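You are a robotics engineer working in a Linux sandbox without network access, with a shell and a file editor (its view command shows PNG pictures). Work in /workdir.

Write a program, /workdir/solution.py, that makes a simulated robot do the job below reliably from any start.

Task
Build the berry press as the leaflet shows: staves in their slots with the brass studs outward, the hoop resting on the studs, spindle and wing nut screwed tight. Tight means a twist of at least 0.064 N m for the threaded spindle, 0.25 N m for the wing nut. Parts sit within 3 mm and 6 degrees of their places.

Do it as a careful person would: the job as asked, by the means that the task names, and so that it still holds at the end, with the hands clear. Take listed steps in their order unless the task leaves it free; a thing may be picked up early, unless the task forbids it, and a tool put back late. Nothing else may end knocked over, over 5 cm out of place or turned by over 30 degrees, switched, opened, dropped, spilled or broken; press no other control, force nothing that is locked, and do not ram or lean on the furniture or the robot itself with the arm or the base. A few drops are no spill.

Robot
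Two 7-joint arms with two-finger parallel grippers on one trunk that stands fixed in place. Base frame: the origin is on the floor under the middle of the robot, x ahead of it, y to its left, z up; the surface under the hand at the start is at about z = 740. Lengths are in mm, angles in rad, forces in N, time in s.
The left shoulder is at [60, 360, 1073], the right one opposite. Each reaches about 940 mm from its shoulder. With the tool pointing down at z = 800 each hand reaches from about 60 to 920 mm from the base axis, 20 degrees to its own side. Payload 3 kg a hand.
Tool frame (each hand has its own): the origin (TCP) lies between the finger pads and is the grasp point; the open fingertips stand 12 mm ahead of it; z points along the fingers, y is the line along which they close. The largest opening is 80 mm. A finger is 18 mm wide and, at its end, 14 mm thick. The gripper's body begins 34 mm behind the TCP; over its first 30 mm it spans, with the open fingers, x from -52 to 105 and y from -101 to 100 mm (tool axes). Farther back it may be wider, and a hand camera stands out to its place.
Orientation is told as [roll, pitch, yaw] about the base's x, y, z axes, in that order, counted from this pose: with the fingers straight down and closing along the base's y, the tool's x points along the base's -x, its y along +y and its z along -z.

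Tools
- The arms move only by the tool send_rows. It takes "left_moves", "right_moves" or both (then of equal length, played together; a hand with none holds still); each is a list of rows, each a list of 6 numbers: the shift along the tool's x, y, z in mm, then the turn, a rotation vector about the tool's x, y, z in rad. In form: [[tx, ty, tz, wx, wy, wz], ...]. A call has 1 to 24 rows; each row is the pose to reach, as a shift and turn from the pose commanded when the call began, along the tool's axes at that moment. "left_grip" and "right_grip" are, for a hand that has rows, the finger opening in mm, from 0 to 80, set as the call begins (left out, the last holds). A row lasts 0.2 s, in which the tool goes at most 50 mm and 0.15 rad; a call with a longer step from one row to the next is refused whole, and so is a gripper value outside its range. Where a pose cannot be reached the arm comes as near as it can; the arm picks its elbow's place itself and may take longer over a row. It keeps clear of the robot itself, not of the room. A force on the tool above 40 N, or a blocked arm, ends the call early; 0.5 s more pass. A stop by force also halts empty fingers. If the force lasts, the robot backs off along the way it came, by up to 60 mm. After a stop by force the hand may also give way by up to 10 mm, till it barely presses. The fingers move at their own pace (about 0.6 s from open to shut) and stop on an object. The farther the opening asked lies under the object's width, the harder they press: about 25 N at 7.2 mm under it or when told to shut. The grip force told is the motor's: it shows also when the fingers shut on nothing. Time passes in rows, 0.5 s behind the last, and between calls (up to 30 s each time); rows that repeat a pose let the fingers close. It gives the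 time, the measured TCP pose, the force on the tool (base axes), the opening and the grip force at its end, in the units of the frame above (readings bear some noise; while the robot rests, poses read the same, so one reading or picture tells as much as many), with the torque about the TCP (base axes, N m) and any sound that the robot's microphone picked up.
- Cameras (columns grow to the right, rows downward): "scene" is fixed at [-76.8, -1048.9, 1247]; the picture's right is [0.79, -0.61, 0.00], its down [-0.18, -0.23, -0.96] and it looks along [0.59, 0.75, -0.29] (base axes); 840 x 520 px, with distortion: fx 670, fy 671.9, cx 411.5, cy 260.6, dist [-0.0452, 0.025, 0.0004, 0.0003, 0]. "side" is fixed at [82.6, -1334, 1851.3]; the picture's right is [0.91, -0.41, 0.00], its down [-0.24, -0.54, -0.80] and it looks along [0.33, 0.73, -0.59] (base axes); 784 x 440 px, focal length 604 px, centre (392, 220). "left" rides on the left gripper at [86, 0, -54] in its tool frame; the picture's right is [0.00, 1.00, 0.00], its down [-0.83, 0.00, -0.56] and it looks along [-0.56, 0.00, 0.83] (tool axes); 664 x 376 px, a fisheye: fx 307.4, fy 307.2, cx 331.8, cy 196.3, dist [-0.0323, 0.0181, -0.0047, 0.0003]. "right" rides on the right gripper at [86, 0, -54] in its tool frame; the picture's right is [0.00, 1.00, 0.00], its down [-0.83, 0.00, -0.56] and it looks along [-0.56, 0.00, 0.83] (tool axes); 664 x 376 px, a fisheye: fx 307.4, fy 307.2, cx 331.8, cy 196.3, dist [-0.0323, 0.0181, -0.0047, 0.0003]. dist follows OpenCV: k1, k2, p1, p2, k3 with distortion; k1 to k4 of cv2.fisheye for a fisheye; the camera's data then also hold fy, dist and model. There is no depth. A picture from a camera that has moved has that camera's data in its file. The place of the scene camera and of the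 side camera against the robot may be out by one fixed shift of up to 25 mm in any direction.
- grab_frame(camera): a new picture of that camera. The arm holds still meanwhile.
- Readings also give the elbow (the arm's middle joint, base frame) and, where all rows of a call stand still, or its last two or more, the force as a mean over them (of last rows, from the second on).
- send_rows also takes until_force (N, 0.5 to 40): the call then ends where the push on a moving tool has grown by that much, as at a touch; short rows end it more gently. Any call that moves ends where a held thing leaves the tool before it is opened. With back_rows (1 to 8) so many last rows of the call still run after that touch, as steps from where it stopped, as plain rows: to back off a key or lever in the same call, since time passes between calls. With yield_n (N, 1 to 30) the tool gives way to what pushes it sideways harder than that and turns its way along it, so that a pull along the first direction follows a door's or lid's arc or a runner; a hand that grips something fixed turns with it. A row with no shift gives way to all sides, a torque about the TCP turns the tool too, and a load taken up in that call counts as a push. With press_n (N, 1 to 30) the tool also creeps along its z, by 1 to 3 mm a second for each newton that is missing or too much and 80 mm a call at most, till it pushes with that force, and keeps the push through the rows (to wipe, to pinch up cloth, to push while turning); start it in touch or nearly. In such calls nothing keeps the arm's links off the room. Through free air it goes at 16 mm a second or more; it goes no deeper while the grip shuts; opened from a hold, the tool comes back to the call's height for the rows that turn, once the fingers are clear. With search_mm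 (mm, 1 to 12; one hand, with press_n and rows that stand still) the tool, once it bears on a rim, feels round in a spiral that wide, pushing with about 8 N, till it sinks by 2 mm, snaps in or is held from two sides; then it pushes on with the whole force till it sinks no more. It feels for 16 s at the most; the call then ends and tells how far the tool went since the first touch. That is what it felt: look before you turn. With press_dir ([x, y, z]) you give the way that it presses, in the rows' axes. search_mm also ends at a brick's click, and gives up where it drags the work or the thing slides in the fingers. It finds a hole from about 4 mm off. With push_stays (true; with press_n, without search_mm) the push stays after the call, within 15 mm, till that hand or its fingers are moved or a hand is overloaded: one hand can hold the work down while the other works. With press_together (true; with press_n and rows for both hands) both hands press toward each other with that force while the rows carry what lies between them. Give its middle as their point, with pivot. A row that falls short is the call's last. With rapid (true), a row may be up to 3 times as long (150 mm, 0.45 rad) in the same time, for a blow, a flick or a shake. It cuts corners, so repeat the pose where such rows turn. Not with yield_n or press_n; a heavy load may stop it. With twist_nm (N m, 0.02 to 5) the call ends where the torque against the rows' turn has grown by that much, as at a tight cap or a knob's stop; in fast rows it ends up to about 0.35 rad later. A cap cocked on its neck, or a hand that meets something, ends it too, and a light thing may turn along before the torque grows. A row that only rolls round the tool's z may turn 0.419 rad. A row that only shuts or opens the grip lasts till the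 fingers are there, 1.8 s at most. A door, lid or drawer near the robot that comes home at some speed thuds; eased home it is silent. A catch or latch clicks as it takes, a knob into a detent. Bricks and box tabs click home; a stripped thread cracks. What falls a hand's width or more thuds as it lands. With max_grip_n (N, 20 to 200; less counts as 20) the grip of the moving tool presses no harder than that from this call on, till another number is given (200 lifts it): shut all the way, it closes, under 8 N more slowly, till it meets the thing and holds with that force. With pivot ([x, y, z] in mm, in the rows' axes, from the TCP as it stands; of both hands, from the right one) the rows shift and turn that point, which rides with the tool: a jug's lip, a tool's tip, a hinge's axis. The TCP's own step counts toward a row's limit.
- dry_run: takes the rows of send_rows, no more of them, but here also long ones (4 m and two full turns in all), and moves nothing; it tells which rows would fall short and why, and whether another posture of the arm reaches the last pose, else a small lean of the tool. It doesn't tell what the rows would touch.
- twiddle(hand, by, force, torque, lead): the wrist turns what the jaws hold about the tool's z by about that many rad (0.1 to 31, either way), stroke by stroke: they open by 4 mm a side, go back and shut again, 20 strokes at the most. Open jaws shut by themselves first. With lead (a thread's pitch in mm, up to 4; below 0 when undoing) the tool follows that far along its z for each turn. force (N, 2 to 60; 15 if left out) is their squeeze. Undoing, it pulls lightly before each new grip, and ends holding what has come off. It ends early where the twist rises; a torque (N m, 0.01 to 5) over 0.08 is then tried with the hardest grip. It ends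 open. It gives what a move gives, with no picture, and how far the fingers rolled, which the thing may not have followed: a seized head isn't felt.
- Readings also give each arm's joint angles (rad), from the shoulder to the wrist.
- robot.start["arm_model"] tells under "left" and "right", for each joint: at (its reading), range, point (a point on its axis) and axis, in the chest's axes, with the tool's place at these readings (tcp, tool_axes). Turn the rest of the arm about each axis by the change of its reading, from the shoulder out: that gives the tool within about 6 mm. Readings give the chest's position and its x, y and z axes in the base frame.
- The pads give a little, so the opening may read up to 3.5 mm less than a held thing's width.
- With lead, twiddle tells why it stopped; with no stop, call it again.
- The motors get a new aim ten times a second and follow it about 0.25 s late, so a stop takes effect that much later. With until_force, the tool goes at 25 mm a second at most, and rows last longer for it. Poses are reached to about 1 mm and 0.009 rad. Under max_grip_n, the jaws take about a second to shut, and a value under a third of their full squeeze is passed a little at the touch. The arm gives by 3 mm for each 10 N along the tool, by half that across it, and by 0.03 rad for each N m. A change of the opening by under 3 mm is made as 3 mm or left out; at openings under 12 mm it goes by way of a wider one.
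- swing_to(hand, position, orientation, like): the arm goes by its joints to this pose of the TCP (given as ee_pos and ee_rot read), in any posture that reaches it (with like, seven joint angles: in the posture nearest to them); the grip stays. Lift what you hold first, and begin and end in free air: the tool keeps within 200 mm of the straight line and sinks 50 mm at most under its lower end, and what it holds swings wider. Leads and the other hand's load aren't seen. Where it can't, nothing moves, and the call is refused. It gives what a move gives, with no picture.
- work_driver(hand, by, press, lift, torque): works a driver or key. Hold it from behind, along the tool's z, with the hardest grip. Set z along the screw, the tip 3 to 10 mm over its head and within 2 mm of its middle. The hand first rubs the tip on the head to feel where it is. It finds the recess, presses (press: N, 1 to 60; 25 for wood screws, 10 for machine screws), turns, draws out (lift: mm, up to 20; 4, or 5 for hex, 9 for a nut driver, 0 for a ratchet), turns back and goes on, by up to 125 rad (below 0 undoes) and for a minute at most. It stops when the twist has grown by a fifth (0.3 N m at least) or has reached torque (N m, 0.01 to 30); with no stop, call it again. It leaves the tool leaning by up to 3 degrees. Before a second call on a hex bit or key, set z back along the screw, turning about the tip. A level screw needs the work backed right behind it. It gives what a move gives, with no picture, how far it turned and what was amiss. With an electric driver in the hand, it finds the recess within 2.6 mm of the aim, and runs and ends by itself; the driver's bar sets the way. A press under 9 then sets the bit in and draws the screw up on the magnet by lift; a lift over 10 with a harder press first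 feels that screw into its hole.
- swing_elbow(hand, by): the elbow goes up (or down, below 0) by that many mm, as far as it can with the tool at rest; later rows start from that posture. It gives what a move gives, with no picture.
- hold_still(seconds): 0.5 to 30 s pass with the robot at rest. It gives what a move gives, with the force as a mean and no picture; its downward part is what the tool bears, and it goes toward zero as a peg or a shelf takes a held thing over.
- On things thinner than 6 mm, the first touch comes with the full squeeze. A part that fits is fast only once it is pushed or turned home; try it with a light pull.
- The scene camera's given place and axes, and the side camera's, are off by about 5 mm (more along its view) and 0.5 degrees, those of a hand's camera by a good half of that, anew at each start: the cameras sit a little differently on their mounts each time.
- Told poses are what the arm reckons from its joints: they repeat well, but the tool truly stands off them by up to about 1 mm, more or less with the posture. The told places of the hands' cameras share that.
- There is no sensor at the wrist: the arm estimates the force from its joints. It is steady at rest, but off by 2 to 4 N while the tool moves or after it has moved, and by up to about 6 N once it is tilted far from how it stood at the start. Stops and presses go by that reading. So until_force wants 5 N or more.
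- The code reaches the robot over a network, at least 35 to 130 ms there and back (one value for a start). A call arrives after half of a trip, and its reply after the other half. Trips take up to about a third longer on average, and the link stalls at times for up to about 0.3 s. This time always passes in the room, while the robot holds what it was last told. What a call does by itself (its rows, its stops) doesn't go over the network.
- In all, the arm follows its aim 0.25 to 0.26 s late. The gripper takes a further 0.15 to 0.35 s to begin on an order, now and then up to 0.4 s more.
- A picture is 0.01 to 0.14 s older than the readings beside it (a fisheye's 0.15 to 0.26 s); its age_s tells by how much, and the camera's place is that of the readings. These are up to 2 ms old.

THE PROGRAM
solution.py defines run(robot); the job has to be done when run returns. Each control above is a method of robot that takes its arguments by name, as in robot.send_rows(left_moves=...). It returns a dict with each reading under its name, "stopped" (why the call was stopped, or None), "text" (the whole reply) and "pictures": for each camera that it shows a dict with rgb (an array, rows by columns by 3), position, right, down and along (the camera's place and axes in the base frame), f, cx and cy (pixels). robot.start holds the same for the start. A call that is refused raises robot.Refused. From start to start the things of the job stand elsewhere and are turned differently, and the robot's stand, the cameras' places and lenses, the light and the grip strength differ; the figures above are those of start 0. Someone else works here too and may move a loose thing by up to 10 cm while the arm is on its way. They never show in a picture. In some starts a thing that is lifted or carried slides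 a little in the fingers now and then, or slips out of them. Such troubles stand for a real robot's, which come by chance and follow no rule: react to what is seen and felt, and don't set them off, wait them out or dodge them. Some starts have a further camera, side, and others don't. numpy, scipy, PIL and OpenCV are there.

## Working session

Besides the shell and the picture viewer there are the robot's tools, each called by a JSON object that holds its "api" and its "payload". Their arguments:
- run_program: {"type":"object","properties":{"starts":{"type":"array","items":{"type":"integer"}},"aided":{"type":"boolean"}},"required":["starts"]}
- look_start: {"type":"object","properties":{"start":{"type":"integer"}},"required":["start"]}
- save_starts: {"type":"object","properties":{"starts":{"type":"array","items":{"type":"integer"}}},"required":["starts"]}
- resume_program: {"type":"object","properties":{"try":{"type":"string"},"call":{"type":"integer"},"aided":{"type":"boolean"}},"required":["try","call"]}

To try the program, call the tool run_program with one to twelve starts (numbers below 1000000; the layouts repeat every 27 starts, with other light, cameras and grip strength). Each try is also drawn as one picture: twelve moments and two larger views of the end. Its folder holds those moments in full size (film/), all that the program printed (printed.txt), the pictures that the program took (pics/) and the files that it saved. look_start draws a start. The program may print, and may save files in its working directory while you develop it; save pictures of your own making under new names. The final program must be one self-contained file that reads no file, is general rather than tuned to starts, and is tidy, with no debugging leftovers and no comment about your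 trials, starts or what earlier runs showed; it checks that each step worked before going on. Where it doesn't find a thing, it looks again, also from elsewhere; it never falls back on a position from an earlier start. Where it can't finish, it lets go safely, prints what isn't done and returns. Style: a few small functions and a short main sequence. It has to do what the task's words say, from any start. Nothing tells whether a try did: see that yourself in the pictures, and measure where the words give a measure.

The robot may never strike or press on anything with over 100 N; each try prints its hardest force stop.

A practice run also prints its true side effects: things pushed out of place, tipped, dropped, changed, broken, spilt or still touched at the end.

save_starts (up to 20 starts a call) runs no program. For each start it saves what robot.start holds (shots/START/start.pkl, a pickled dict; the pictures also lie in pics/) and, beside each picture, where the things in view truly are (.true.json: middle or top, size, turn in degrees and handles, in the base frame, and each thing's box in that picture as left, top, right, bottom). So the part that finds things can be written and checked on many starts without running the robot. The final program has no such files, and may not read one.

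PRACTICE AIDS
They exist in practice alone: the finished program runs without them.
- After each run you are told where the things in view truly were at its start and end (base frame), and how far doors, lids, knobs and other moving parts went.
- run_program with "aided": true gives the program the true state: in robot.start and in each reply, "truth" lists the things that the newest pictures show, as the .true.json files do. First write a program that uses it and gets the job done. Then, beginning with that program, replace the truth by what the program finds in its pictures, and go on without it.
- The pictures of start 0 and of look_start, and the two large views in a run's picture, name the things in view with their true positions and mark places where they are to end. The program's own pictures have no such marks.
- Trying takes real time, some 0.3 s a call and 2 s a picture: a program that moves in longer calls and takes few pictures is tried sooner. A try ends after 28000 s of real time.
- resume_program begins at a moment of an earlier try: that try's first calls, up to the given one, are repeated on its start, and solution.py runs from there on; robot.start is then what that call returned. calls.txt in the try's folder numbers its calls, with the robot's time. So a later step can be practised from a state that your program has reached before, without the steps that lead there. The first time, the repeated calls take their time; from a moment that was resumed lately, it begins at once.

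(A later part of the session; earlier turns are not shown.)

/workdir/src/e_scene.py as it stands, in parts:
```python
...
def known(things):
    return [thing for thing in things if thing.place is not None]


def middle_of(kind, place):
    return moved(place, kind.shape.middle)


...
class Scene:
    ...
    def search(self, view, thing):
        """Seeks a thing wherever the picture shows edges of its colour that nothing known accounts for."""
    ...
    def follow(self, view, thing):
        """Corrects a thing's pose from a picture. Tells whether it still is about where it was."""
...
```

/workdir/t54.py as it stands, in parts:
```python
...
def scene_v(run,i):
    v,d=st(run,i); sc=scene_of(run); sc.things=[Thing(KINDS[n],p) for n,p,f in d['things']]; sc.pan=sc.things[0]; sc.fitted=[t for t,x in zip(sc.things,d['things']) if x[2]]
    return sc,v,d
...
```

```bash
cd /workdir && cat hooks.py force.py build.sh sm.py t67.py t61.py t49.py t54.py; ls runs | tail -40
```

```text
# ---- development hooks
import pickle as _pk, time as _time
np.set_printoptions(precision=2, suppress=True, linewidth=200)
_n = [0]; _calls = [0]; _T = [0]; _S = [None]; _TR = [None]
def _p(*a): print(f'[{_calls[0]} {_T[0]:.0f}s]', *a, flush=True)
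def _r(T): return None if T is None else np.round(as_row(T) * [1, 1, 1, 57.3, 57.3, 57.3], 1)
_init = View.__init__
def _vinit(self, picture, tool, opening, mount, tint):
    _init(self, picture, tool, opening, mount, tint); _n[0] += 1; self.n = _n[0]; sc = _S[0]
    _pk.dump(dict(picture={k: (cv2.imencode('.png', v)[1] if k == 'rgb' else v) for k, v in picture.items()}, tool=tool, opening=opening, mount=mount, tint=tint,
                  truth=_TR[0], bench=sc.bench, things=[(t.kind.name, t.place, t in sc.fitted) for t in sc.things]), open('view%03d.pkl' % _n[0], 'wb'))
View.__init__ = _vinit
_settle = View.settle
def _vsettle(self, shape, guesses, reach, *a, **k):
    s = _settle(self, shape, guesses, reach, *a, **k)
    if reach != 7: _pk.dump((self.n, [n for n, kd in _KINDS.items() if kd.shape is shape][0], s.place, s.agreement, reach), open('fits.pkl', 'ab')); _last.append('%.2f' % s.agreement)
    return s
_last = []
def _ags():
    out = '/'.join(_last); _last.clear(); return out
View.settle = _vsettle
def _wrap(owner, name, show):
    old = owner[name] if isinstance(owner, dict) else getattr(owner, name)
    def new(*a, **k):
        out = old(*a, **k); text = show(out, *a, **k)
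        if text and not _quiet[0]: _p(text)
        return out
    owner.__setitem__(name, new) if isinstance(owner, dict) else setattr(owner, name, new)
_wrap(Scene, 'search', lambda s, sc, v, t: s.score > .33 and f'  search v{v.n} {t.kind.name} {s.score:.2f} {s.agreement:.2f} {_r(s.place)}')
_wrap(Scene, 'confirm', lambda o, sc, t, p: f'  CONFIRM v{_n[0] - 2} {t.kind.name} {o} {_wr[0].score:.2f} {_wr[0].agreement:.2f} {np.round(middle_of(t.kind, _wr[0].place))} axis {_wr[0].place[:3, 2]} from {np.round(middle_of(t.kind, p))}')
_wr = [None]
_wrap(globals(), 'way_round', lambda s, *a: _wr.__setitem__(0, s))
_wrap(globals(), 'way_round', lambda s, vs, kind, old: s is not old and f'  OTHER WAY ROUND v{vs[0].n} {old.agreement:.2f}>{s.agreement:.2f}')
_wrap(Scene, 'measure_mount', lambda v, sc, h: f'mount {h.side} {_r(h.mount)}')
_wrap(Scene, 'calibrate', lambda o, sc, h, v: f'calibrated {h.side} {_r(inv(v.camera) @ v.tool @ h.mount)} pan {_r(sc.pan.place)}')
_wrap(Scene, 'find_bench', lambda o, sc, h: f'bench {_r(sc.bench)} tint {h.tint}')
_wrap(Scene, 'find_pan', lambda o, sc, *a: f'pan {_r(sc.pan.place)}')
_wrap(Hand, 'steer', lambda o, h, t, p: f'  steer miss {moved(t, p) - moved(h.tool, p)} rot {_r(inv(t) @ h.tool)[3:]}')
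_wrap(globals(), 'best_plan', lambda p, sc, things, *a, **k: things and f'plan {things[0].kind.name} ' + (f'{p.hand.side} cost {p.cost:.1f} at {np.round(p.thing.place[:3, 3])} lean {norm(swing_and_yaw(p.thing.place @ p.grip.tool)[0]):.2f}>{norm(swing_and_yaw(p.goal @ p.grip.tool)[0]):.2f} wound {p.hand.posture(p.thing.place @ p.grip.tool)[2]:.1f}>{p.hand.posture(p.goal @ p.grip.tool)[2]:.1f}' if p else 'NONE'))
_wrap(globals(), 'take', lambda o, *a, **k: o and f'  took, opening {o.hand.opening} off {_r(o.hand.load.hold @ o.grip.tool)}')
_wrap(globals(), 'lowest', lambda o, *a, **k: f'  lowest {o:.1f} of {a[-1]:.1f}')
_wrap(globals(), 'lower', lambda o, sc, h, goal, seat: f'  lowered {o} height {(h.tool @ h.load.hold @ shift(*h.load.thing.kind.shape.middle) - sc.pan.place @ seat.place @ shift(*h.load.thing.kind.shape.middle))[2, 3]:.1f}')
_wrap(globals(), 'set_down', lambda o, sc, h, place: f'  SET DOWN {_r(place)}')
_stopovers = stopovers
_quiet = [0]
def stopovers(*a):
    _quiet[0] = 1; t = _time.process_time(); out = _stopovers(*a); _quiet[0] = 0; _p(f'  STOPOVERS {len(out)} {_r(out[0]) if out else None} cpu {_time.process_time() - t:.0f}'); return out
class _Robot:
    def __init__(s, robot): s.robot, s.start, s.Refused = robot, robot.start, robot.Refused
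    def __getattr__(s, name):
        def call(**k):
            out = getattr(s.robot, name)(**k); _calls[0] += 1; _T[0] = out.get('t', _T[0]); _TR[0] = out.get('truth', _TR[0])
            extra = {a: b for a, b in out.items() if a not in ('text', 'pictures', 'stopped', 't', 'truth', 'taken', 'stops so far') and not a.startswith(('left_', 'right_', 'chest')) and 'joints allow' not in a and not a.startswith('stopped in')}
            if name != 'dry_run' and (out.get('stopped') or extra or name == 'twiddle'):
                side = 'left' if 'left_moves' in k or k.get('hand') == 'left' else 'right'
                why = (out.get('stopped') or '').split(': ', 1)[-1].split(';')[0].replace('the force on the tool', 'F').replace('changed by as much as was asked', 'touch')[:70]
                _p('  !', name[:4], side[0], why, out.get(side + '_ee_pos'), out.get(side + '_force'), out.get(side + '_width'), str(extra)[:200] if extra else '', out['stopped'][:250] if '40' in str(out.get('stopped'))[:120] and 'until_force' not in k else '')
            return out
        return call
_sinit = Scene.__init__
def _scinit(self, robot): _sinit(self, _Robot(robot)); _S[0] = self
Scene.__init__ = _scinit
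_KINDS = {k.name: k for k in (PAN, SPINDLE, STRAINER, SPRING, STAVE, HOOP, PLATE, SPACER, WASHER, NUT)}
def _save(sc):
    _pk.dump(dict(hands=[{k: v for k, v in vars(h).items() if k not in ('robot', 'load')} for h in sc.hands], bench=sc.bench, t=_T[0],
                  things=[(t.kind.name, t.place) for t in sc.things], fitted=[sc.things.index(t) for t in sc.fitted]), open('state%03d.pkl' % _calls[0], 'wb'))
def _load(robot, run, call):
    d = _pk.load(open('/workdir/runs/%s/state%03d.pkl' % (run, call), 'rb')); _calls[0] = call; _n[0] = 100
    sc = Scene.__new__(Scene); _S[0] = sc; sc.hands = Hand.__new__(Hand), Hand.__new__(Hand); r = _Robot(robot)
    for h, v in zip(sc.hands, d['hands']): vars(h).update(v, robot=r, load=None)
    rep = r.hold_still(seconds=0.5); [h.read(rep) for h in sc.hands]
    sc.bench = d['bench']; sc.things = [Thing(_KINDS[n], p) for n, p in d['things']]; sc.pan = sc.things[0]; sc.fitted = [sc.things[i] for i in d['fitted']]
    return sc
_fit_part = fit_part
def fit_part(scene, things, *a, **k):
    _save(scene); _p('=== %s' % things[0].kind.name); out = _fit_part(scene, things, *a, **k); _save(scene); return out
_follow = Scene.follow
def _sfollow(sc, v, t):
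    old = t.place; _last.clear(); ok = _follow(sc, v, t); d = _r(inv(old) @ t.place)
    if t.kind is not PAN or not ok or norm(d) > 1.2: _p(f'  follow v{v.n} {t.kind.name} {ok} {_ags()} {np.round(t.place[:3, 3], 1)} tilt {np.degrees(np.arccos(min(1, t.place[2, 2]))):.0f} d {d}')
    return ok
Scene.follow = _sfollow
_check_hold = check_hold
def check_hold(sc, h):
    _last.clear(); hold = h.load.hold; v = _check_hold(sc, h); new = h.load.hold; _p(f'  hold v{v.n} {_ags()} d {np.round((new - hold)[:3, 3], 1)} {_r(new @ inv(hold))[3:]}'); return v
_wrap(globals(), 'inspect', lambda o, sc, h, t, seat: f'  INSPECT v{_n[0]} {o} {_ags()}')
def _p(*a):
    with open('log.txt', 'a') as f: print(f'[{_calls[0]} {_T[0]:.0f}s]', *a, *([f'(cpu {_time.process_time():.0f} wall {_time.time() - _t0:.0f})'] if str(a[0]).startswith('===') else []), file=f)
_wrap(globals(), 'half_turns', lambda o, h, g: f'  NUT tight {o} z {h.tool[2, 3]:.1f}')
_wrap(globals(), 'release', lambda o, *a: None if o else '  LOST')
_t0 = _time.time()
_slides = slides
def slides(*a):
    _quiet[0] = 1; t = _time.process_time(); out = _slides(*a); _quiet[0] = 0; _p(f'  PUSH ways {len(out)} {np.round(out[:2]).tolist()} cpu {_time.process_time() - t:.0f}'); return out
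_wrap(globals(), 'shove', lambda o, sc, t: f'  PUSHED {o} {None if t.place is None else np.round(middle_of(t.kind, t.place))}')
import random
_rnd = random.Random(); _left = [3]; _CHANCE = {}
_go = Scene.go
def _forced(sc, hand, target, grip=None):
    load = hand.load
    if load and load.thing.kind is not PAN and _left[0] and norm((hand.tool @ load.hold - load.origin)[:3, 3]) < 8 and _rnd.random() < _CHANCE.get(load.thing.kind.name, 0):
        _left[0] -= 1; sc.park(sc.hands[hand is sc.hands[0]])
        if load.thing.kind is not STAVE: _CHANCE[load.thing.kind.name] *= .3
        up, across, _ = sc.route(hand, hand.aim, target, load)
        hand.move(shift(z=_rnd.uniform(30, max(40, up[2, 3] - hand.aim[2, 3] - 30))) @ hand.aim)
        _p('  FORCED DROP', load.thing.kind.name, np.round((hand.tool @ load.hold - load.origin)[:3, 3]))
        hand.set_fingers(80); hand.set_fingers(0)
        return 'the held thing left the tool'
    return _go(sc, hand, target, grip)
Scene.go = _forced
_run = run
def run(robot):
    _rnd.seed(int(robot.start['left_ee_pos'][0] * 10))
    if _rnd.random() < _SHARE:
        _p('MODE A'); _left[0] = 7; _CHANCE.update({k: .75 for k in _KINDS}); STEPS[:] = [s for s in STEPS if s[0] not in (STAVE, HOOP)]
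        globals()['screw'] = (lambda old: lambda sc, t, turning, seat: t.kind is NUT or old(sc, t, turning, seat))(screw)
    else:
        _p('MODE B'); _CHANCE.update({'stave': .35, 'hoop': 1}); STEPS[:] = [s for s in STEPS if s[0] in (SPINDLE, STAVE, HOOP)]
        globals()['fit_part'] = (lambda old: lambda sc, ts, seat: (_left.__setitem__(0, 1 if ts[0].kind is HOOP else _left[0]), old(sc, ts, seat))[1])(fit_part)
    _run(robot)
_SHARE = .55
#!/bin/bash
# build.sh [final] : joins src/*.py (+ hooks.py and extra files) into solution.py
cd /workdir
if [ "$1" = final ]; then cat src/*.py > solution.py; else cat src/*.py hooks.py "$@" > solution.py; fi
python3 -c "import solution" && wc -l solution.py
# sm.py batch [x] : short account of each try of a batch (N=lines per try)
import sys,glob,re,os
for d in sorted(glob.glob('/workdir/runs/%s*'%sys.argv[1])):
    L=open(d+'/log.txt').read().split('\n') if os.path.exists(d+'/log.txt') else []; s=int(d.split('start')[-1])
    print('##',os.path.basename(d),'layout',s%27,'parts',sum('===' in l for l in L),[l[:60] for l in open(d+'/printed.txt').read().split('\n') if l and not l.startswith('truly')][-1:])
    part=''; n=0; last=None
    for l in L:
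        if '===' in l: part=l.split('=== ')[1].split(' (')[0]
        bad=re.search(r'CONFIRM|FORCED|SET DOWN|STOPOVERS 0|PUSH|False|left the tool|crack|reach|blocked',l) or ('  ! ' in l and not re.search('twid|touch|torque grew|thud',l))
        m=re.search(r'hold v\d+ \S* d \[(.*?)\] \[(.*?)\]',l)
        if m and (max(abs(float(x)) for x in m[1].split())>2.5 or max(abs(float(x)) for x in m[2].split())>3): bad=len(sys.argv)>2
        if bad:
            t=re.sub(r' +',' ',re.sub(r'\[(\d+) \d+s\]',r'\1',l)).replace('. ',' ').replace('.]',']').split(' from ')[0].split(' tilt ')[0]
            if 'SET DOWN' in t: t=' '.join(t.split()[:6])
            key=re.sub(r'[-\d. ]','',t)
            if key==last: continue
            last=key; n+=1
            if n<int(os.environ.get("N",9)): print('  ',part[:4],t[:110])
import glob,re,collections,numpy as np
S=collections.defaultdict(list)
for f in sorted(glob.glob('runs/03[3-9]_*/log.txt')+glob.glob('runs/04*/log.txt')):
    run=f.split('/')[1]; part=None; best={}
    for l in open(f):
        if '===' in l: part=l.split('=== ')[1].split(' (')[0]
        if m:=re.search(r'follow v\d+ (.*?) True ([\d./]+) ',l): S['follow '+m[1]].append((max(map(float,m[2].split('/'))),run))
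        if m:=re.search(r'INSPECT v\d+ (True) ([\d./]+)',l): S['inspect '+part].append((float(m[2].split('/')[-1]),run))
        if part is None and (m:=re.search(r'search v\d+ (.*?) ([\d.]+) ([\d.]+) \[',l)): best[m[1]]=(float(m[2]),float(m[3]))
        if part is None and (m:=re.search(r'CONFIRM v\d+ (.*?) True ([\d.]+) ([\d.]+)',l)): S['survey-confirm score '+m[1]].append((float(m[2]),run)); S['survey-confirm agr '+m[1]].append((float(m[3]),run)); best.pop(m[1],0)
    for k,(s,a) in best.items(): S['search score '+k].append((s,run)); S['search agr '+k].append((a,run))
for k in sorted(S):
    v=sorted(S[k]); a=np.array([x for x,_ in v]); print(f'{k:36s} n={len(a):4d} med {np.median(a):.2f} p10 {np.percentile(a,10):.2f} low',[f'{x:.2f}@{r[:3]}_{r[9:]}' for x,r in v[:4]])
from t54 import *
for i in (18,26,29,32,35,38,42,46):
    sc,v,d=scene_v('040_start240',i); th=[t for t in sc.things if t.kind is SPINDLE][0]
    it=iter([st('040_start240',j)[0] for j in (i,i+1,i+2)]); sc.look_at=lambda *a:next(it)
    p=pose([760,-200,746])@turn(z=np.arctan2(.98,.17))@lying(0,84) if i>18 else pose([685,-195,740])
    ok=sc.confirm(th,p); print(i,ok,None if not ok else (np.round(middle_of(SPINDLE,th.place)),np.round(th.place[:3,2],2)))
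for i in (41,45,49):
    sc,v,d=scene_v('040_start240',i); th=[t for t in sc.things if t.kind is SPINDLE][0]
    s=sc.locate(v.behind(sc.around(th)),SPINDLE,th.place,12); print(i,s[:2],np.round(middle_of(SPINDLE,s.place),1),np.round(s.place[:3,2],2))
from t48 import *
def trial(sc,th,views,place):
    it=iter(views); sc.look_at=lambda *a:next(it); stage=[0]; old=sc.fallen
    def f(*a): stage[0]=1; return old(*a)
    sc.fallen=f; wr=globals()['way_round']; last=[]
    import dev
    def w(*a): last.append(wr(*a)); return last[-1]
    dev.way_round=w; t=time.time(); ok=sc.confirm(th,place); dev.way_round=wr
    return ok,f'{"OK " if ok else "NO "}{"fallen" if stage[0] else "near"} {last[-1].score:.2f} {last[-1].agreement:.2f} {time.time()-t:.0f}s'
if __name__=='__main__':
  ns=[int(a) for a in sys.argv[2:]] or range(int(sys.argv[1]),len(D),2); res={}
  for n in ns:
    sc,th,V,origin,loss=setup(n); far=norm((origin-loss)[:2,3])>60
    if far: print(n,th.kind.name,'far'); continue
    ok,txt=trial(sc,th,[V[0],V[2],V[3]],origin); e=''
    if ok and th.kind is STAVE: e=err(th.place,n)
    elif ok:
        tr=[t for t in st(D[n][0],D[n][3][1])[1]['truth'] if th.kind.name.split()[-1] in t['name']]
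        e=(f"err {np.round(middle_of(th.kind,th.place)-tr[0]['centre'])} tilt {tr[0]['tilt']:.0f}" if tr and norm(middle_of(th.kind,th.place)-tr[0]['centre'])<40 else f'moved {np.round((th.place-origin)[:3,3])}')+f' ({np.degrees(np.arccos(th.place[2,2])):.0f})'
    print(n,th.kind.name[:7],txt,e,flush=True); res[n]=th.place
  pickle.dump(res,open(f'/tmp/t49_{sys.argv[1]}.pkl','wb'))
exec(open('dev.py').read())
def scene_v(run,i):
    v,d=st(run,i); sc=scene_of(run); sc.things=[Thing(KINDS[n],p) for n,p,f in d['things']]; sc.pan=sc.things[0]; sc.fitted=[t for t,x in zip(sc.things,d['things']) if x[2]]
    return sc,v,d
if __name__=='__main__':
    sc=scene_of('039_start223'); v,d=st('039_start223',96); cv2.imwrite('v/a.png',cv2.resize(topic(v)[::-1,::-1],None,fx=1.5,fy=1.5))
    t=[t for t in sc.things if t.kind is STAVE and t not in sc.fitted][0]; print(rw(t.place),t.place[:3,:3])
    for h in sc.hands:
        for g in STAVE.grips:
            tool=t.place@g.tool
            if tool[2,2]<-.3: print(h.side,g.width,g.cost,np.round(tool[:3,3]),np.round(tool[:3,2],2),'strain %.1f floor %.1f room %.1f'%(h.strain(tool),floor_gap(sc,tool,g.width+PLAY),room(sc,h,tool,g.width+PLAY,t)), np.round(norm(h.posture(tool)[0]-h.shoulder)))
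037_start211
037_start213
038_start220
038_start222
038_start223
038_start225
038_start226
038_start229
038_start231
038_start235
039_start220
039_start223
039_start225
039_start235
040_start217
040_start218
040_start221
040_start222
040_start224
040_start226
040_start228
040_start229
040_start231
040_start233
040_start236
040_start240
041_start231
042_start231
043_start217
043_start222
043_start223
043_start236
043_start240
043_start241
043_start242
043_start243
043_start244
043_start245
043_start246
043_start247
```

```bash
cd /workdir && cat dev.py t70.py t71.py; grep -n -i "hoop" runs/043_start236/log.txt | head -30; python3 t67.py
```

```text
import glob,pickle,json,time,sys
exec(open('/workdir/src/a_geometry.py').read())
import os
for _f in ('b_things','c_vision','d_hand','e_scene','f_plan','g_work'):
    if os.path.exists(f'/workdir/src/{_f}.py'): exec(compile(open(f'/workdir/src/{_f}.py').read(),_f,'exec'))
np.set_printoptions(precision=3,suppress=True,linewidth=170)
def toolof(rep,side):
    T=np.eye(4); T[:3,:3]=Rotation.from_euler('xyz',rep[side+'_ee_rot']).as_matrix()@np.diag([-1.,1,-1]); T[:3,3]=rep[side+'_ee_pos']; return T
def camof(p):
    T=np.eye(4); u,_,vt=np.linalg.svd(np.array([p['right'],p['down'],p['along']],float).T); T[:3,:3]=u@vt; T[:3,3]=p['position']; return T
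def overlay(v,things,size=500,half=None,label=None,rgb=None):
    uv=np.vstack([v.pixels(moved(inv(v.camera)@T,v.visible(s,inv(v.camera)@T)[:,0])) for s,T in things]+[np.zeros((0,2))])
    if not len(uv): uv=np.array([[332.,188]])
    c=(uv.min(0)+uv.max(0))/2; half=half or max((uv.max(0)-uv.min(0)).max()/2+12,25); sc=size/2/half
    M=np.array([[-sc,0,size/2+sc*c[0]],[0,-sc,size/2+sc*c[1]]])
    im=cv2.warpAffine(topic(v),M,(size,size),flags=cv2.INTER_CUBIC)
    for p in uv@M[:,:2].T+M[:,2]: cv2.circle(im,(int(p[0]*16),int(p[1]*16)),14,(0,255,0),-1,cv2.LINE_AA,4)
    if label: cv2.putText(im,label,(4,16),0,.5,(0,0,0),3); cv2.putText(im,label,(4,16),0,.5,(0,255,255),1)
    return im
def topic(v): return (np.clip(v.light*1.7,0,1)**(1/2.2)*255).astype(np.uint8)[:,:,::-1].copy()
def sheet(ims,out='v/a.png',n=3):
    ims=list(ims)
    while len(ims)%n: ims.append(ims[0]*0)
    cv2.imwrite(out,np.vstack([np.hstack(ims[i:i+n]) for i in range(0,len(ims),n)]))
def loadv(f,mount=None):
    d=pickle.load(open(f,'rb')); p=d['picture']; p['rgb']=cv2.imdecode(p['rgb'],1)
    v=View(p,d['tool'],d['opening'],d['mount'] if mount is None else mount,d.get('tint',np.ones(3))); v.pic=p; v.mount=d['mount']; return v
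def truth(s):
    T={}
    for f in glob.glob(f'/workdir/shots/{s%27}/pics/*.true.json'):
        for t in json.load(open(f))['things']: T[(t['name'],tuple(t['centre']))]=t
    return list(T.values())
RUNS={55:'runs/015_start55',**{s:f'runs/016_start{s}' for s in (57,60,61,70,73)}}
def refv(s,i):
    M={(a,b):m for a,b,m in pickle.load(open('/workdir/G.pkl','rb'))[1]}
    return loadv(RUNS[s]+'/view%03d.pkl'%i,M[(s,4 if i<10 else 15)])
def ortho(v,x0,x1,y0,y1,z,res=.5,grid=50):
    X,Y=np.meshgrid(np.arange(x1,x0,-res),np.arange(y1,y0,-res),indexing='ij'); P=np.stack([X,Y,X*0+z],-1)
    uv=v.pixels(moved(inv(v.camera),P)).astype(np.float32); im=cv2.remap(topic(v),uv,None,cv2.INTER_CUBIC)
    for x in range(x0//grid*grid,x1,grid):
        r=int((x1-x)/res); cv2.putText(im,str(x),(0,r),0,.45,(255,255,0),1)
        for y in range(y0//grid*grid,y1,grid): cv2.drawMarker(im,(int((y1-y)/res),r),(255,255,0),0,7)
    for y in range(y0//grid*grid,y1,grid): cv2.putText(im,str(y),(int((y1-y)/res),12),0,.45,(255,255,0),1)
    return im
KINDS={k.name:k for k in (PAN,SPINDLE,STRAINER,SPRING,STAVE,HOOP,PLATE,SPACER,WASHER,NUT)}
def st(run,i):
    f=glob.glob('/workdir/runs/%s*/view%03d.pkl'%(run,i))[0]
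    return loadv(f),pickle.load(open(f,'rb'))
def rw(T): return np.round(as_row(T)*[1,1,1,57.3,57.3,57.3],1)
def fitsof(run):
    f=open(glob.glob('/workdir/runs/%s*/fits.pkl'%run)[0],'rb'); fits=[]
    while True:
        try: fits.append(pickle.load(f))
        except EOFError: return fits
def scene_of(run,call=None):
    f=sorted(glob.glob('/workdir/runs/%s*/state%s.pkl'%(run,'*' if call is None else '%03d'%call)))[-1]; d=pickle.load(open(f,'rb'))
    sc=Scene.__new__(Scene); sc.hands=Hand.__new__(Hand),Hand.__new__(Hand)
    for h,v in zip(sc.hands,d['hands']): vars(h).update(v,robot=None,load=None)
    sc.bench=d['bench']; sc.things=[Thing(KINDS[n],p) for n,p in d['things']]; sc.pan=sc.things[0]; sc.fitted=[sc.things[i] for i in d['fitted']]
    return sc
exec(open('dev.py').read())
run=sys.argv[1]; F=fitsof(run); ims=[]
for i in map(int,sys.argv[2:]):
    v,d=st(run,i); fs=[f for f in F if f[0]==i]
    fs=[max(fs,key=lambda f:f[3])] if fs else []
    ims.append(overlay(v.behind([]),[(KINDS[f[1]].shape,f[2]) for f in fs],size=480,half=120,label='v%d %s'%(i,[(f[1],round(f[3],2)) for f in fs])))
sheet(ims)
from t54 import *
ims=[]
run='043_start223'; P=[f for f in fitsof(run) if f[0]==93][-1][2]
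sc,v,d=scene_v(run,93); t=[t for t in sc.things if t.kind is STAVE and t.place is not None and norm((t.place-P)[:2,3])<15][0]
print(rw(t.place),rw(P),[ (x['centre'],x['yaw']) for x in d['truth'] if 'stave' in x['name'] and x['centre'][1]>340])
ims.append(overlay(v.behind(sc.around(t)),[(STAVE.shape,P)],size=480,label='93'))
V=[st(run,i)[0].behind(sc.around(t)) for i in (94,95,96)]
s=sc.pin_down(V,STAVE,t.place); print(s[:2],rw(s.place))
for k,tw in enumerate(spun(2,STILL,flip(100))): print(k,sc.pin_down(V,STAVE,s.place@tw)[:2])
ims+=[overlay(v,[(STAVE.shape,s.place)],size=480,label='%.2f'%refine([v],STAVE.shape,s.place,(.01,)*3+(0,0,0))[0]) for v in V]
sc,v,d=scene_v('043_start246',91); t=[t for t in sc.things if t.kind is STAVE and t.place is None][0]
P=scene_v('043_start246',94)[0]; P=[t.place for t in known(P.things) if t.kind is STAVE and t.place[1,3]>370][0]
for i in (26,27): ims.append(overlay(st('043_start246',i)[0].behind([]),[(STAVE.shape,P)],size=480,label='246 v%d'%i))
sheet(ims)
16:[44 115s]   search v11 hoop 0.61 0.51 [798.3 408.9 749.3   0.    0.    0.5]
17:[56 132s]   CONFIRM v12 hoop False 0.66 0.48 [799. 408. 756.] axis [-0. -0.  1.] from [798. 409. 757.]
18:[60 166s]   search v15 hoop 0.69 0.40 [798.3 406.9 749.4   0.    0.    0.8]
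19:[74 201s]   search v18 hoop 0.41 0.41 [781.8 412.7 750.4   0.    0.   27.9]
20:[78 209s]   search v19 hoop 0.66 0.53 [796.9 410.5 750.5   0.    0.    0.7]
21:[82 219s]   search v20 hoop 0.54 0.53 [797.6 408.7 749.    0.    0.    0.7]
22:[86 228s]   search v21 hoop 0.67 0.51 [797.5 408.9 749.3   0.    0.    0.8]
follow hoop                          n=  46 med 0.64 p10 0.57 low ['0.53@034_121', '0.54@034_127', '0.54@040_226', '0.55@034_132']
follow pan                           n= 154 med 0.94 p10 0.85 low ['0.67@035_135', '0.80@035_154', '0.80@039_225', '0.82@034_114']
follow pressure plate                n=  57 med 0.86 p10 0.76 low ['0.58@034_127', '0.58@034_132', '0.73@034_109', '0.75@034_117']
follow spacer                        n= 116 med 0.77 p10 0.65 low ['0.53@034_109', '0.55@034_109', '0.58@034_109', '0.58@034_117']
follow spindle                       n=  98 med 0.73 p10 0.63 low ['0.52@034_134', '0.53@040_240', '0.54@034_134', '0.57@040_240']
follow spring                        n=  70 med 0.66 p10 0.34 low ['0.28@034_124', '0.29@035_151', '0.29@037_207', '0.33@036_200']
follow stave                         n= 593 med 0.74 p10 0.67 low ['0.39@040_217', '0.50@035_137', '0.50@035_137', '0.50@035_137']
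follow strainer disc                 n=  74 med 0.82 p10 0.74 low ['0.68@034_121', '0.69@034_121', '0.69@043_240', '0.70@034_114']
follow washer                        n=  52 med 0.72 p10 0.66 low ['0.62@043_244', '0.65@035_154', '0.65@040_221', '0.65@043_240']
follow wing nut                      n=  72 med 0.73 p10 0.58 low ['0.55@034_121', '0.55@034_121', '0.56@034_121', '0.56@034_121']
inspect hoop                         n=  20 med 0.79 p10 0.70 low ['0.63@035_144', '0.65@034_109', '0.71@034_117', '0.73@034_127']
inspect pressure plate               n=  22 med 0.83 p10 0.80 low ['0.78@039_225', '0.80@034_109', '0.80@034_121', '0.80@035_154']
inspect spacer                       n=  43 med 0.72 p10 0.57 low ['0.53@035_154', '0.56@034_114', '0.57@034_121', '0.57@034_127']
inspect spindle                      n= 100 med 0.79 p10 0.69 low ['0.55@035_154', '0.65@036_200', '0.66@043_222', '0.67@035_137']
inspect spring                       n=  37 med 0.68 p10 0.58 low ['0.55@039_235', '0.55@041_231', '0.57@039_223', '0.57@040_221']
inspect stave                        n= 302 med 0.81 p10 0.75 low ['0.66@035_137', '0.66@039_235', '0.66@040_236', '0.66@043_241']
inspect strainer disc                n=  38 med 0.86 p10 0.83 low ['0.80@041_231', '0.82@034_117', '0.83@034_121', '0.83@035_151']
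inspect washer                       n=  21 med 0.85 p10 0.79 low ['0.78@034_114', '0.78@034_127', '0.79@035_143', '0.80@034_117']
inspect wing nut                     n=  25 med 0.76 p10 0.66 low ['0.60@034_132', '0.66@040_221', '0.66@043_245', '0.67@034_132']
search agr hoop                      n=  67 med 0.61 p10 0.56 low ['0.49@035_144', '0.50@035_161', '0.51@043_236', '0.54@043_244']
search agr pressure plate            n=  69 med 0.93 p10 0.85 low ['0.60@034_132', '0.78@034_127', '0.81@034_117', '0.82@034_134']
search agr spacer                    n=  69 med 0.85 p10 0.71 low ['0.54@040_221', '0.62@035_143', '0.62@037_213', '0.63@040_240']
search agr spring                    n=  49 med 0.68 p10 0.51 low ['0.41@035_141', '0.47@034_115', '0.49@035_146', '0.49@037_207']
search agr strainer disc             n=  67 med 0.75 p10 0.69 low ['0.58@037_204', '0.60@035_142', '0.60@039_223', '0.61@035_154']
search agr washer                    n=  69 med 0.77 p10 0.68 low ['0.63@035_154', '0.63@037_209', '0.65@043_240', '0.65@043_246']
search agr wing nut                  n=  64 med 0.79 p10 0.62 low ['0.55@039_235', '0.56@043_242', '0.58@035_148', '0.59@038_235']
search score hoop                    n=  67 med 0.61 p10 0.58 low ['0.57@036_200', '0.57@037_203', '0.58@035_135', '0.58@038_222']
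search score pressure plate          n=  69 med 0.74 p10 0.69 low ['0.57@034_134', '0.61@034_128', '0.63@035_154', '0.64@035_161']
search score spacer                  n=  69 med 0.67 p10 0.59 low ['0.57@038_226', '0.57@038_231', '0.58@035_137', '0.59@034_115']
search score spring                  n=  49 med 0.54 p10 0.42 low ['0.37@035_141', '0.41@034_115', '0.41@035_146', '0.41@037_207']
search score strainer disc           n=  67 med 0.70 p10 0.60 low ['0.51@037_204', '0.53@038_223', '0.54@039_223', '0.55@035_142']
search score washer                  n=  69 med 0.61 p10 0.56 low ['0.53@043_242', '0.55@035_146', '0.55@035_161', '0.55@040_224']
search score wing nut                n=  64 med 0.61 p10 0.55 low ['0.46@035_154', '0.47@035_144', '0.50@037_204', '0.51@035_161']
survey-confirm agr hoop              n=   2 med 0.53 p10 0.53 low ['0.53@040_236', '0.53@043_241']
survey-confirm agr spring            n=  19 med 0.60 p10 0.51 low ['0.40@040_233', '0.47@040_236', '0.52@040_218', '0.52@043_236']
survey-confirm agr strainer disc     n=   2 med 0.67 p10 0.65 low ['0.65@038_235', '0.69@043_223']
survey-confirm agr wing nut          n=   5 med 0.65 p10 0.62 low ['0.61@043_222', '0.63@038_222', '0.65@040_222', '0.74@038_231']
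survey-confirm score hoop            n=   2 med 0.66 p10 0.65 low ['0.65@043_241', '0.66@040_236']
survey-confirm score spring          n=  19 med 0.46 p10 0.38 low ['0.36@040_233', '0.37@040_236', '0.38@043_236', '0.41@043_243']
survey-confirm score strainer disc   n=   2 med 0.65 p10 0.65 low ['0.65@038_235', '0.65@043_223']
survey-confirm score wing nut        n=   5 med 0.53 p10 0.46 low ['0.46@040_231', '0.47@038_231', '0.53@040_222', '0.53@043_222']
```

```bash
cd /workdir && grep -h "CONFIRM" runs/04[03]*/log.txt runs/03[89]*/log.txt | sed -E 's/^\[[0-9]+ [0-9]+s\] +CONFIRM v[0-9]+ //' | awk '{print}' | sed -E 's/ \[.*//' | sort | awk '{k=$0; sub(/ [0-9.]+ [0-9.]+$/,"",k); v=$(NF-1)"/"$NF; a[k]=a[k]" "v} END{for(k in a) print k":"a[k]}' | sort
```

```text
hoop False: 0.66/0.48
hoop True: 0.65/0.52 0.65/0.53 0.65/0.53 0.66/0.53 0.66/0.58 0.66/0.58 0.66/0.65 0.67/0.62 0.67/0.63 0.68/0.65 0.68/0.66 0.69/0.64
pressure plate True: 0.69/0.85 0.74/0.89 0.74/0.92 0.74/0.92 0.75/0.86 0.75/0.90 0.75/0.90 0.75/0.91 0.75/0.93 0.76/0.89 0.76/0.92 0.77/0.94
spacer True: 0.58/0.70 0.58/0.72 0.59/0.69 0.61/0.76 0.62/0.75 0.62/0.78 0.64/0.77 0.66/0.81 0.68/0.84 0.75/0.81 0.75/0.86 0.76/0.81 0.77/0.82 0.77/0.87
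spindle False: 0.18/0.31 0.22/0.36 0.24/0.42 0.34/0.43 0.36/0.45 0.37/0.53 0.40/0.51 0.42/0.49 0.44/0.50 0.45/0.53 0.46/0.50 0.49/0.53 0.55/0.52
spindle True: 0.39/0.56 0.40/0.56 0.41/0.58 0.41/0.63 0.42/0.58 0.43/0.57 0.43/0.57 0.43/0.65 0.44/0.56 0.44/0.57 0.44/0.58 0.45/0.56 0.45/0.58 0.45/0.59 0.45/0.62 0.47/0.70 0.47/0.79 0.48/0.57 0.49/0.74 0.50/0.70 0.50/0.76 0.51/0.72 0.51/0.74 0.51/0.75 0.51/0.81 0.52/0.74 0.52/0.81
spring True: 0.35/0.39 0.35/0.39 0.36/0.40 0.36/0.40 0.36/0.41 0.36/0.43 0.37/0.38 0.37/0.47 0.38/0.36 0.38/0.42 0.38/0.52 0.41/0.56 0.42/0.52 0.43/0.54 0.44/0.49 0.44/0.59 0.44/0.60 0.45/0.55 0.46/0.65 0.47/0.63 0.48/0.58 0.48/0.61 0.48/0.73 0.48/0.74 0.49/0.73 0.53/0.78 0.54/0.72 0.54/0.76 0.55/0.68 0.57/0.73 0.57/0.78 0.58/0.68 0.58/0.78 0.59/0.80 0.60/0.80
stave False: 0.26/0.50 0.27/0.39 0.29/0.32 0.29/0.37 0.29/0.81 0.30/0.37 0.30/0.39 0.30/0.57 0.31/0.40 0.31/0.49 0.32/0.46 0.33/0.70 0.33/0.77 0.35/0.41 0.35/0.46 0.35/0.49 0.36/0.41 0.36/0.51 0.36/0.55 0.37/0.40 0.37/0.41 0.37/0.42 0.37/0.48 0.37/0.49 0.37/0.53 0.38/0.43 0.38/0.52 0.38/0.53 0.38/0.54 0.38/0.60 0.38/0.61 0.40/0.40 0.40/0.40 0.40/0.45 0.40/0.54 0.41/0.55 0.43/0.43 0.43/0.44 0.44/0.48 0.46/0.49 0.48/0.54 0.51/0.54 0.55/0.62 0.60/0.59
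stave True: 0.35/0.63 0.35/0.79 0.36/0.79 0.37/0.78 0.44/0.62 0.44/0.69 0.45/0.67 0.45/0.73 0.45/0.74 0.45/0.75 0.45/0.75 0.46/0.63 0.46/0.73 0.46/0.74 0.47/0.65 0.47/0.72 0.48/0.71 0.48/0.76 0.48/0.79 0.48/0.79 0.50/0.69 0.50/0.75 0.50/0.75 0.50/0.77 0.51/0.65 0.51/0.74 0.51/0.75 0.51/0.75 0.51/0.76 0.51/0.76 0.52/0.62 0.52/0.73 0.53/0.76 0.53/0.82 0.54/0.64 0.54/0.74 0.54/0.75 0.54/0.77 0.55/0.75 0.55/0.80 0.56/0.69 0.56/0.73 0.56/0.74 0.56/0.75 0.57/0.73 0.57/0.74 0.57/0.75 0.57/0.77 0.57/0.79 0.58/0.64 0.58/0.66 0.58/0.73 0.58/0.76 0.58/0.77 0.58/0.79 0.59/0.70 0.59/0.75 0.59/0.75 0.59/0.75 0.59/0.75 0.59/0.76 0.60/0.73 0.60/0.79 0.61/0.76 0.61/0.77 0.61/0.83 0.62/0.64 0.62/0.69 0.62/0.75 0.62/0.77 0.63/0.74 0.63/0.75 0.63/0.80 0.65/0.81 0.66/0.82 0.68/0.74 0.69/0.71 0.69/0.73 0.69/0.73 0.69/0.74 0.69/0.74 0.69/0.75 0.69/0.75 0.69/0.75 0.69/0.75 0.69/0.78 0.70/0.74 0.70/0.75 0.70/0.76 0.71/0.72 0.72/0.69
strainer disc True: 0.62/0.75 0.62/0.76 0.62/0.76 0.62/0.77 0.63/0.73 0.63/0.74 0.64/0.69 0.64/0.75 0.65/0.65 0.65/0.69 0.69/0.77 0.70/0.77 0.71/0.80 0.72/0.79 0.72/0.82 0.72/0.84 0.72/0.85 0.73/0.83 0.73/0.84 0.74/0.83 0.74/0.84 0.74/0.87
washer True: 0.64/0.74 0.65/0.70 0.65/0.75 0.65/0.76 0.66/0.64 0.66/0.71 0.67/0.66
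wing nut True: 0.46/0.76 0.47/0.74 0.50/0.55 0.50/0.55 0.53/0.61 0.53/0.65 0.54/0.63 0.61/0.72 0.62/0.82 0.63/0.69 0.65/0.73 0.65/0.81 0.68/0.83
```

```bash
cd /workdir && du -sh runs && df -h . | tail -1 && grep -H "follow.*False" runs/03[3-9]*/log.txt runs/04*/log.txt | sed -E 's/runs\///; s/\/log.txt:\[[0-9]+ [0-9]+s\] +follow//; s/ tilt.*//' | cut -c1-100
```

```text
5.5G	runs
/dev/vda        252G  7.5G   74G  10% /
034_start109 v72 pressure plate False 0.15/0.14 [ 704.6 -132.3  751.3]
034_start109 v73 pressure plate False 0.16/0.18 [ 704.6 -132.3  751.3]
034_start109 v81 spacer False 0.33/0.43 [ 519.1 -501.4  762.2]
034_start109 v83 spacer False 0.28/0.27 [ 528.3 -508.8  760.5]
034_start109 v85 spacer False 0.26/0.26 [ 528.6 -511.9  761.6]
034_start109 v87 spacer False 0.33/0.28 [ 528.8 -499.4  762.3]
034_start109 v89 spacer False 0.29/0.31 [ 528.  -511.3  762.2]
034_start109 v91 spacer False 0.31/0.30 [ 528.1 -508.6  762.5]
034_start109 v93 spacer False 0.30/0.30 [ 527.9 -496.5  763.1]
034_start109 v95 spacer False 0.29/0.31 [ 527.8 -496.5  762.7]
034_start117 v18 spindle False 0.49 [ 848.1 -414.5  748.6]
034_start121 v25 pan False 0.42 [626.5  53.4 739.7]
034_start124 v61 stave False 0.41 [588.5  -8.8 786.9]
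034_start124 v63 stave False 0.24/0.39 [ 740.2 -121.3  746. ]
034_start127 v90 wing nut False 0.50/0.56 [ 582.8 -322.5  742.7]
034_start132 v76 pressure plate False 0.23/0.28 [ 624.3 -261.6  741.3]
034_start132 v77 pressure plate False 0.37/0.35 [ 624.3 -261.6  741.3]
034_start132 v81 pressure plate False 0.26/0.31 [ 622.  -268.8  746.3]
034_start132 v83 pressure plate False 0.20/0.24 [ 620.2 -269.1  748.5]
034_start134 v29 spindle False 0.18/0.12 [ 899.  -508.7  749.2]
034_start134 v39 spindle False 0.20/0.34 [ 901.5 -508.7  748.5]
034_start134 v49 spindle False 0.26/0.21 [ 901.6 -512.1  744.1]
034_start134 v64 spindle False 0.49 [ 869.9 -506.1  746.5]
034_start134 v71 spindle False 0.41 [ 633.6 -118.2  770.5]
035_start135 v88 stave False 0.25 [608.6 312.4 750.8]
035_start135 v90 stave False 0.24 [622.5 310.4 903.6]
035_start135 v92 stave False 0.13 [632.  309.6 903.3]
035_start135 v94 stave False 0.15 [638.1 309.2 903.4]
035_start135 v96 stave False 0.22 [642.1 308.8 903.1]
035_start135 v126 wing nut False 0.12/0.21 [ 602.6 -303.7  748.9]
035_start135 v127 wing nut False 0.27/0.33 [ 602.6 -303.7  748.9]
035_start137 v31 stave False 0.27 [683.  262.5 750.5]
035_start137 v32 stave False 0.32 [683.  262.5 750.5]
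035_start137 v39 stave False 0.31 [684.1 210.5 750.5]
035_start137 v40 stave False 0.39 [684.1 210.5 750.5]
035_start137 v48 stave False 0.38 [622.  313.3 750.5]
035_start137 v49 stave False 0.38 [622.  313.3 750.5]
035_start137 v51 stave False 0.45 [600.5 314.4 759.1]
035_start137 v53 stave False 0.42 [601.9 314.8 760.5]
035_start137 v55 stave False 0.43 [601.3 314.6 761.2]
035_start137 v61 stave False 0.28 [623.  261.3 750.5]
035_start137 v70 stave False 0.36 [624.1 209.3 750.5]
035_start137 v71 stave False 0.40 [624.1 209.3 750.5]
035_start137 v78 stave False 0.47 [649.3 206.2 750.3]
035_start137 v85 stave False 0.20 [685.2 158.6 750.5]
035_start137 v86 stave False 0.11 [685.2 158.6 750.5]
035_start137 v96 stave False 0.40 [625.2 157.3 750.5]
035_start137 v97 stave False 0.34 [625.2 157.3 750.5]
035_start137 v104 stave False 0.27 [682.  314.5 750.5]
035_start137 v105 stave False 0.40 [682.  314.5 750.5]
035_start137 v107 stave False 0.32/0.48 [641.3 156.1 755.2]
035_start137 v126 stave False 0.24 [662.8 308.3 753.2]
035_start137 v127 stave False 0.32 [585.9  18.1 780.5]
035_start137 v129 stave False 0.31/0.49 [741.1 385.1 776.9]
035_start137 v136 stave False 0.42/0.34 [818.5 385.1 762.4]
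035_start137 v138 stave False 0.39/0.44 [810.4 385.6 763.8]
035_start137 v139 stave False 0.34/0.47 [810.4 385.6 763.8]
035_start137 v144 stave False 0.36/0.47 [803.1 386.6 761.3]
035_start137 v145 stave False 0.39/0.50 [803.1 386.6 761.3]
035_start137 v153 stave False 0.36/0.47 [697.1 396.6 765.3]
035_start146 v19 spindle False 0.23 [ 842.9 -416.5  749.7]
035_start146 v20 spindle False 0.37 [ 668.  -106.1  863.9]
035_start146 v28 spindle False 0.47/0.54 [986.1  97.  745.7]
035_start146 v34 spindle False 0.47/0.46 [992.8 100.4 745.4]
035_start151 v27 spring False 0.04 [ 909.9 -303.5  752.2]
035_start151 v28 spring False 0.06 [ 909.6 -303.5 1016.8]
035_start151 v41 stave False 0.29 [617.8 161.2 751.6]
035_start151 v42 stave False 0.16 [618.1 161.3 879.8]
035_start151 v49 stave False 0.49/0.47 [681.5 161.7 756. ]
036_start200 v42 spring False 0.37 [ 676.  -521.9  742.1]
036_start200 v43 spring False 0.40 [ 676.  -521.9  742.1]
037_start201 v53 stave False 0.12/0.17/0.21 [620.6 367.1 750.3]
037_start201 v60 stave False 0.10/0.15/0.16 [680.5 315.  750.3]
037_start209 v97 wing nut False 0.05/0.05 [ 618.9 -158.6  749.5]
037_start211 v89 washer False 0.36/0.42 [ 659.5 -411.8  762.5]
037_start211 v90 wing nut False 0.20/0.16 [ 718.4 -453.1  747.5]
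039_start220 v76 stave False 0.15 [653.2 315.1 747.8]
039_start220 v99 stave False 0.26 [646.6 319.3 776.9]
039_start220 v103 stave False 0.38 [654.9 351.1 767.1]
039_start220 v107 stave False 0.42 [652.4 263.1 747.8]
039_start235 v83 stave False 0.29 [672.2 196.4 748. ]
040_start221 v22 spindle False 0.39 [ 884.3 -471.3  752.4]
040_start226 v79 stave False 0.30 [624.7 205.2 842.5]
040_start226 v103 stave False 0.47 [694.1 407.9 740.3]
040_start229 v78 wing nut False 0.42/0.46 [ 575.7 -311.1  749.7]
040_start231 v47 strainer disc False 0.04/0.05 [ 897.2 -204.3  747.2]
040_start233 v100 hoop False 0.09/0.11 [830.1 224.2 748.7]
040_start236 v95 stave False 0.29 [720.3 344.3 752.1]
040_start240 v41 spindle False 0.44 [ 750.4 -280.5  746.4]
040_start240 v45 spindle False 0.43 [ 750.6 -280.7  746.1]
040_start240 v54 spindle False 0.49 [ 749.  -283.8  747.7]
040_start240 v58 spindle False 0.37 [ 750.6 -283.3  745.2]
040_start240 v62 spindle False 0.50 [ 750.9 -283.2  745.9]
040_start240 v66 spindle False 0.44 [ 751.1 -283.2  745.1]
040_start240 v89 spindle False 0.38 [ 751.1 -280.6  746. ]
041_start231 v101 strainer disc False 0.07/0.08 [ 897.7 -203.8  745.9]
043_start223 v55 stave False 0.33 [692.9 216.3 749.8]
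043_start223 v55 stave False 0.28 [695.8 266.  749.4]
043_start223 v87 stave False 0.42 [695.6 270.9 756.4]
043_start223 v93 stave False 0.49 [700.3 389.2 740.6]
043_start241 v110 hoop False 0.50/0.51 [798.4 157.6 749.1]
043_start244 v51 spring False 0.33 [ 628.2 -252.2  749.5]
043_start244 v55 spring False 0.23 [ 635.5 -254.9  749.2]
043_start244 v59 spring False 0.30 [ 635.9 -255.4  748.9]
043_start244 v63 spring False 0.18 [ 636.1 -255.1  749.3]
043_start244 v67 spring False 0.30 [ 637.2 -254.5  748.6]
043_start244 v71 spring False 0.21 [ 635.6 -254.9  749.6]
043_start244 v75 spring False 0.21 [ 640.2 -253.2  749.2]
043_start244 v79 spring False 0.20 [ 635.7 -250.3  749.2]
043_start245 v43 pressure plate False 0.04/0.08 [ 725.6 -184.4  749.3]
043_start247 v40 pressure plate False 0.07/0.07 [ 743.3 -132.4  750.3]
```

```bash
cd /workdir && cat > t72.py <<'EOF'
from t54 import *
import re
L=[]
for f in sorted(glob.glob('runs/03[5-9]*/log.txt')+glob.glob('runs/04*/log.txt')):
    for l in open(f):
        if m:=re.search(r'follow v(\d+) (.*?) (True|False) ([\d./]+) \[(.*?)\]',l):
            a=max(map(float,m[4].split('/')))
            if m[2]!='pan' and .27<a<.58 and '035_start137' not in f: L.append((f.split('/')[1],int(m[1]),m[2],m[3],a,np.array(m[5].split(),float)))
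import dev
for run,i,name,ok,a,p in L[int(sys.argv[1])::2]:
    try: sc,v,d=scene_v(run,i)
    except Exception as e: continue
    th=min([t for t in known(sc.things) if t.kind.name==name],key=lambda t:norm(t.place[:3,3]-p),default=None)
    if th is None: continue
    got=[]; old=globals()['convinces']
    g=Scene.follow.__globals__; g['convinces']=lambda k,s:(got.append(s),False)[1]
    sc.follow(v,th); g['convinces']=old; s=got[0]
    tr=[t for t in d.get('truth') or [] if name.split()[-1] in t['name']]
    e=min([norm(middle_of(th.kind,s.place)-t['centre']) for t in tr],default=-1)
    print(f'{name[:8]:8s} {ok[0]} {s.score:.2f} {s.agreement:.2f} err {e:.0f} tilt {np.degrees(np.arccos(min(1,s.place[2,2]))):.0f} {run[:3]}_{run[9:]} v{i}',flush=True)
EOF
(python3 t72.py 0 > /tmp/a0.txt 2>&1 &  python3 t72.py 1 > /tmp/a1.txt 2>&1; wait); cat /tmp/a0.txt /tmp/a1.txt | sort | cut -c1-70
```

```text
hoop     F 0.67 0.50 err 2 tilt 0 043_241 v110
hoop     T 0.51 0.55 err -1 tilt 0 035_155 v85
hoop     T 0.66 0.53 err 2 tilt 0 040_226 v118
spindle  F 0.14 0.37 err -1 tilt 0 035_146 v20
spindle  F 0.37 0.39 err -1 tilt 11 040_221 v22
spindle  F 0.40 0.48 err -1 tilt 90 040_240 v89
spindle  F 0.41 0.43 err -1 tilt 94 040_240 v66
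spindle  F 0.41 0.45 err -1 tilt 90 040_240 v54
spindle  F 0.41 0.48 err -1 tilt 90 040_240 v45
spindle  F 0.42 0.37 err -1 tilt 90 040_240 v58
spindle  F 0.43 0.43 err -1 tilt 90 040_240 v41
spindle  F 0.43 0.49 err -1 tilt 90 040_240 v62
spindle  F 0.49 0.49 err -1 tilt 90 035_146 v34
spindle  F 0.50 0.47 err -1 tilt 90 035_146 v28
spindle  T 0.42 0.39 err -1 tilt 90 040_240 v93
spindle  T 0.42 0.53 err -1 tilt 90 040_240 v49
spring   F 0.25 0.34 err 19 tilt 27 036_200 v43
spring   F 0.28 0.30 err 24 tilt 0 043_244 v59
spring   F 0.30 0.33 err 27 tilt 0 043_244 v51
spring   F 0.35 0.30 err 24 tilt 0 043_244 v67
spring   F 0.37 0.37 err 16 tilt 26 036_200 v42
spring   T 0.20 0.26 err 24 tilt 48 036_200 v38
spring   T 0.32 0.31 err 18 tilt 44 036_200 v39
spring   T 0.32 0.37 err 13 tilt 42 036_200 v41
spring   T 0.34 0.41 err 17 tilt 46 036_200 v40
spring   T 0.40 0.25 err -1 tilt 90 035_151 v26
spring   T 0.40 0.37 err -1 tilt 90 035_151 v31
spring   T 0.41 0.52 err 4 tilt 90 043_243 v38
spring   T 0.43 0.34 err 1 tilt 90 037_205 v38
spring   T 0.43 0.43 err 1 tilt 90 043_243 v39
spring   T 0.45 0.34 err 1 tilt 90 043_244 v83
spring   T 0.46 0.37 err -1 tilt 90 035_142 v26
spring   T 0.47 0.46 err 34 tilt 0 043_244 v50
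spring   T 0.48 0.34 err 2 tilt 90 043_245 v39
spring   T 0.48 0.35 err 4 tilt 90 038_222 v31
spring   T 0.48 0.40 err 2 tilt 90 043_243 v34
spring   T 0.48 0.45 err 3 tilt 90 038_223 v26
spring   T 0.48 0.46 err -1 tilt 90 035_155 v28
spring   T 0.49 0.36 err 2 tilt 90 037_209 v40
spring   T 0.49 0.38 err -1 tilt 90 035_135 v26
spring   T 0.50 0.51 err 2 tilt 90 039_223 v26
spring   T 0.55 0.54 err -1 tilt 0 035_154 v29
spring   T 0.55 0.54 err 1 tilt 0 041_231 v116
spring   T 0.62 0.48 err -1 tilt 0 035_144 v27
spring   T 0.63 0.53 err 1 tilt 0 040_228 v24
spring   T 0.65 0.57 err 2 tilt 0 039_225 v29
stave    F 0.16 0.38 err 74 tilt 29 039_220 v103
stave    F 0.22 0.29 err 57 tilt 0 040_236 v95
stave    F 0.24 0.28 err 8 tilt 0 043_223 v55
stave    F 0.25 0.30 err 38 tilt 147 040_226 v79
stave    F 0.30 0.33 err 4 tilt 0 043_223 v55
stave    F 0.31 0.28 err -1 tilt 0 035_151 v41
stave    F 0.37 0.50 err -1 tilt 84 035_151 v49
stave    F 0.40 0.42 err 4 tilt 24 043_223 v87
stave    F 0.41 0.49 err 1 tilt 0 043_223 v93
stave    F 0.44 0.47 err 1 tilt 0 040_226 v103
stave    F 0.50 0.29 err 3 tilt 0 039_235 v83
stave    F 0.54 0.42 err 4 tilt 0 039_220 v107
stave    T 0.33 0.53 err 1 tilt 29 043_223 v76
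stave    T 0.37 0.57 err -1 tilt 84 035_151 v47
stave    T 0.38 0.54 err -1 tilt 84 035_151 v48
stave    T 0.45 0.54 err 10 tilt 3 040_217 v79
stave    T 0.46 0.51 err 1 tilt 0 040_226 v107
stave    T 0.49 0.40 err -1 tilt 0 035_151 v45
stave    T 0.50 0.51 err 6 tilt 0 040_217 v61
stave    T 0.51 0.55 err 1 tilt 0 040_233 v90
stave    T 0.54 0.56 err 7 tilt 0 040_217 v61
stave    T 0.64 0.87 err 3 tilt 91 040_217 v94
wing nut F 0.12 0.28 err -1 tilt 0 035_135 v127
wing nut F 0.59 0.42 err -1 tilt 90 040_229 v78
wing nut T 0.65 0.57 err -1 tilt 90 035_154 v99
```

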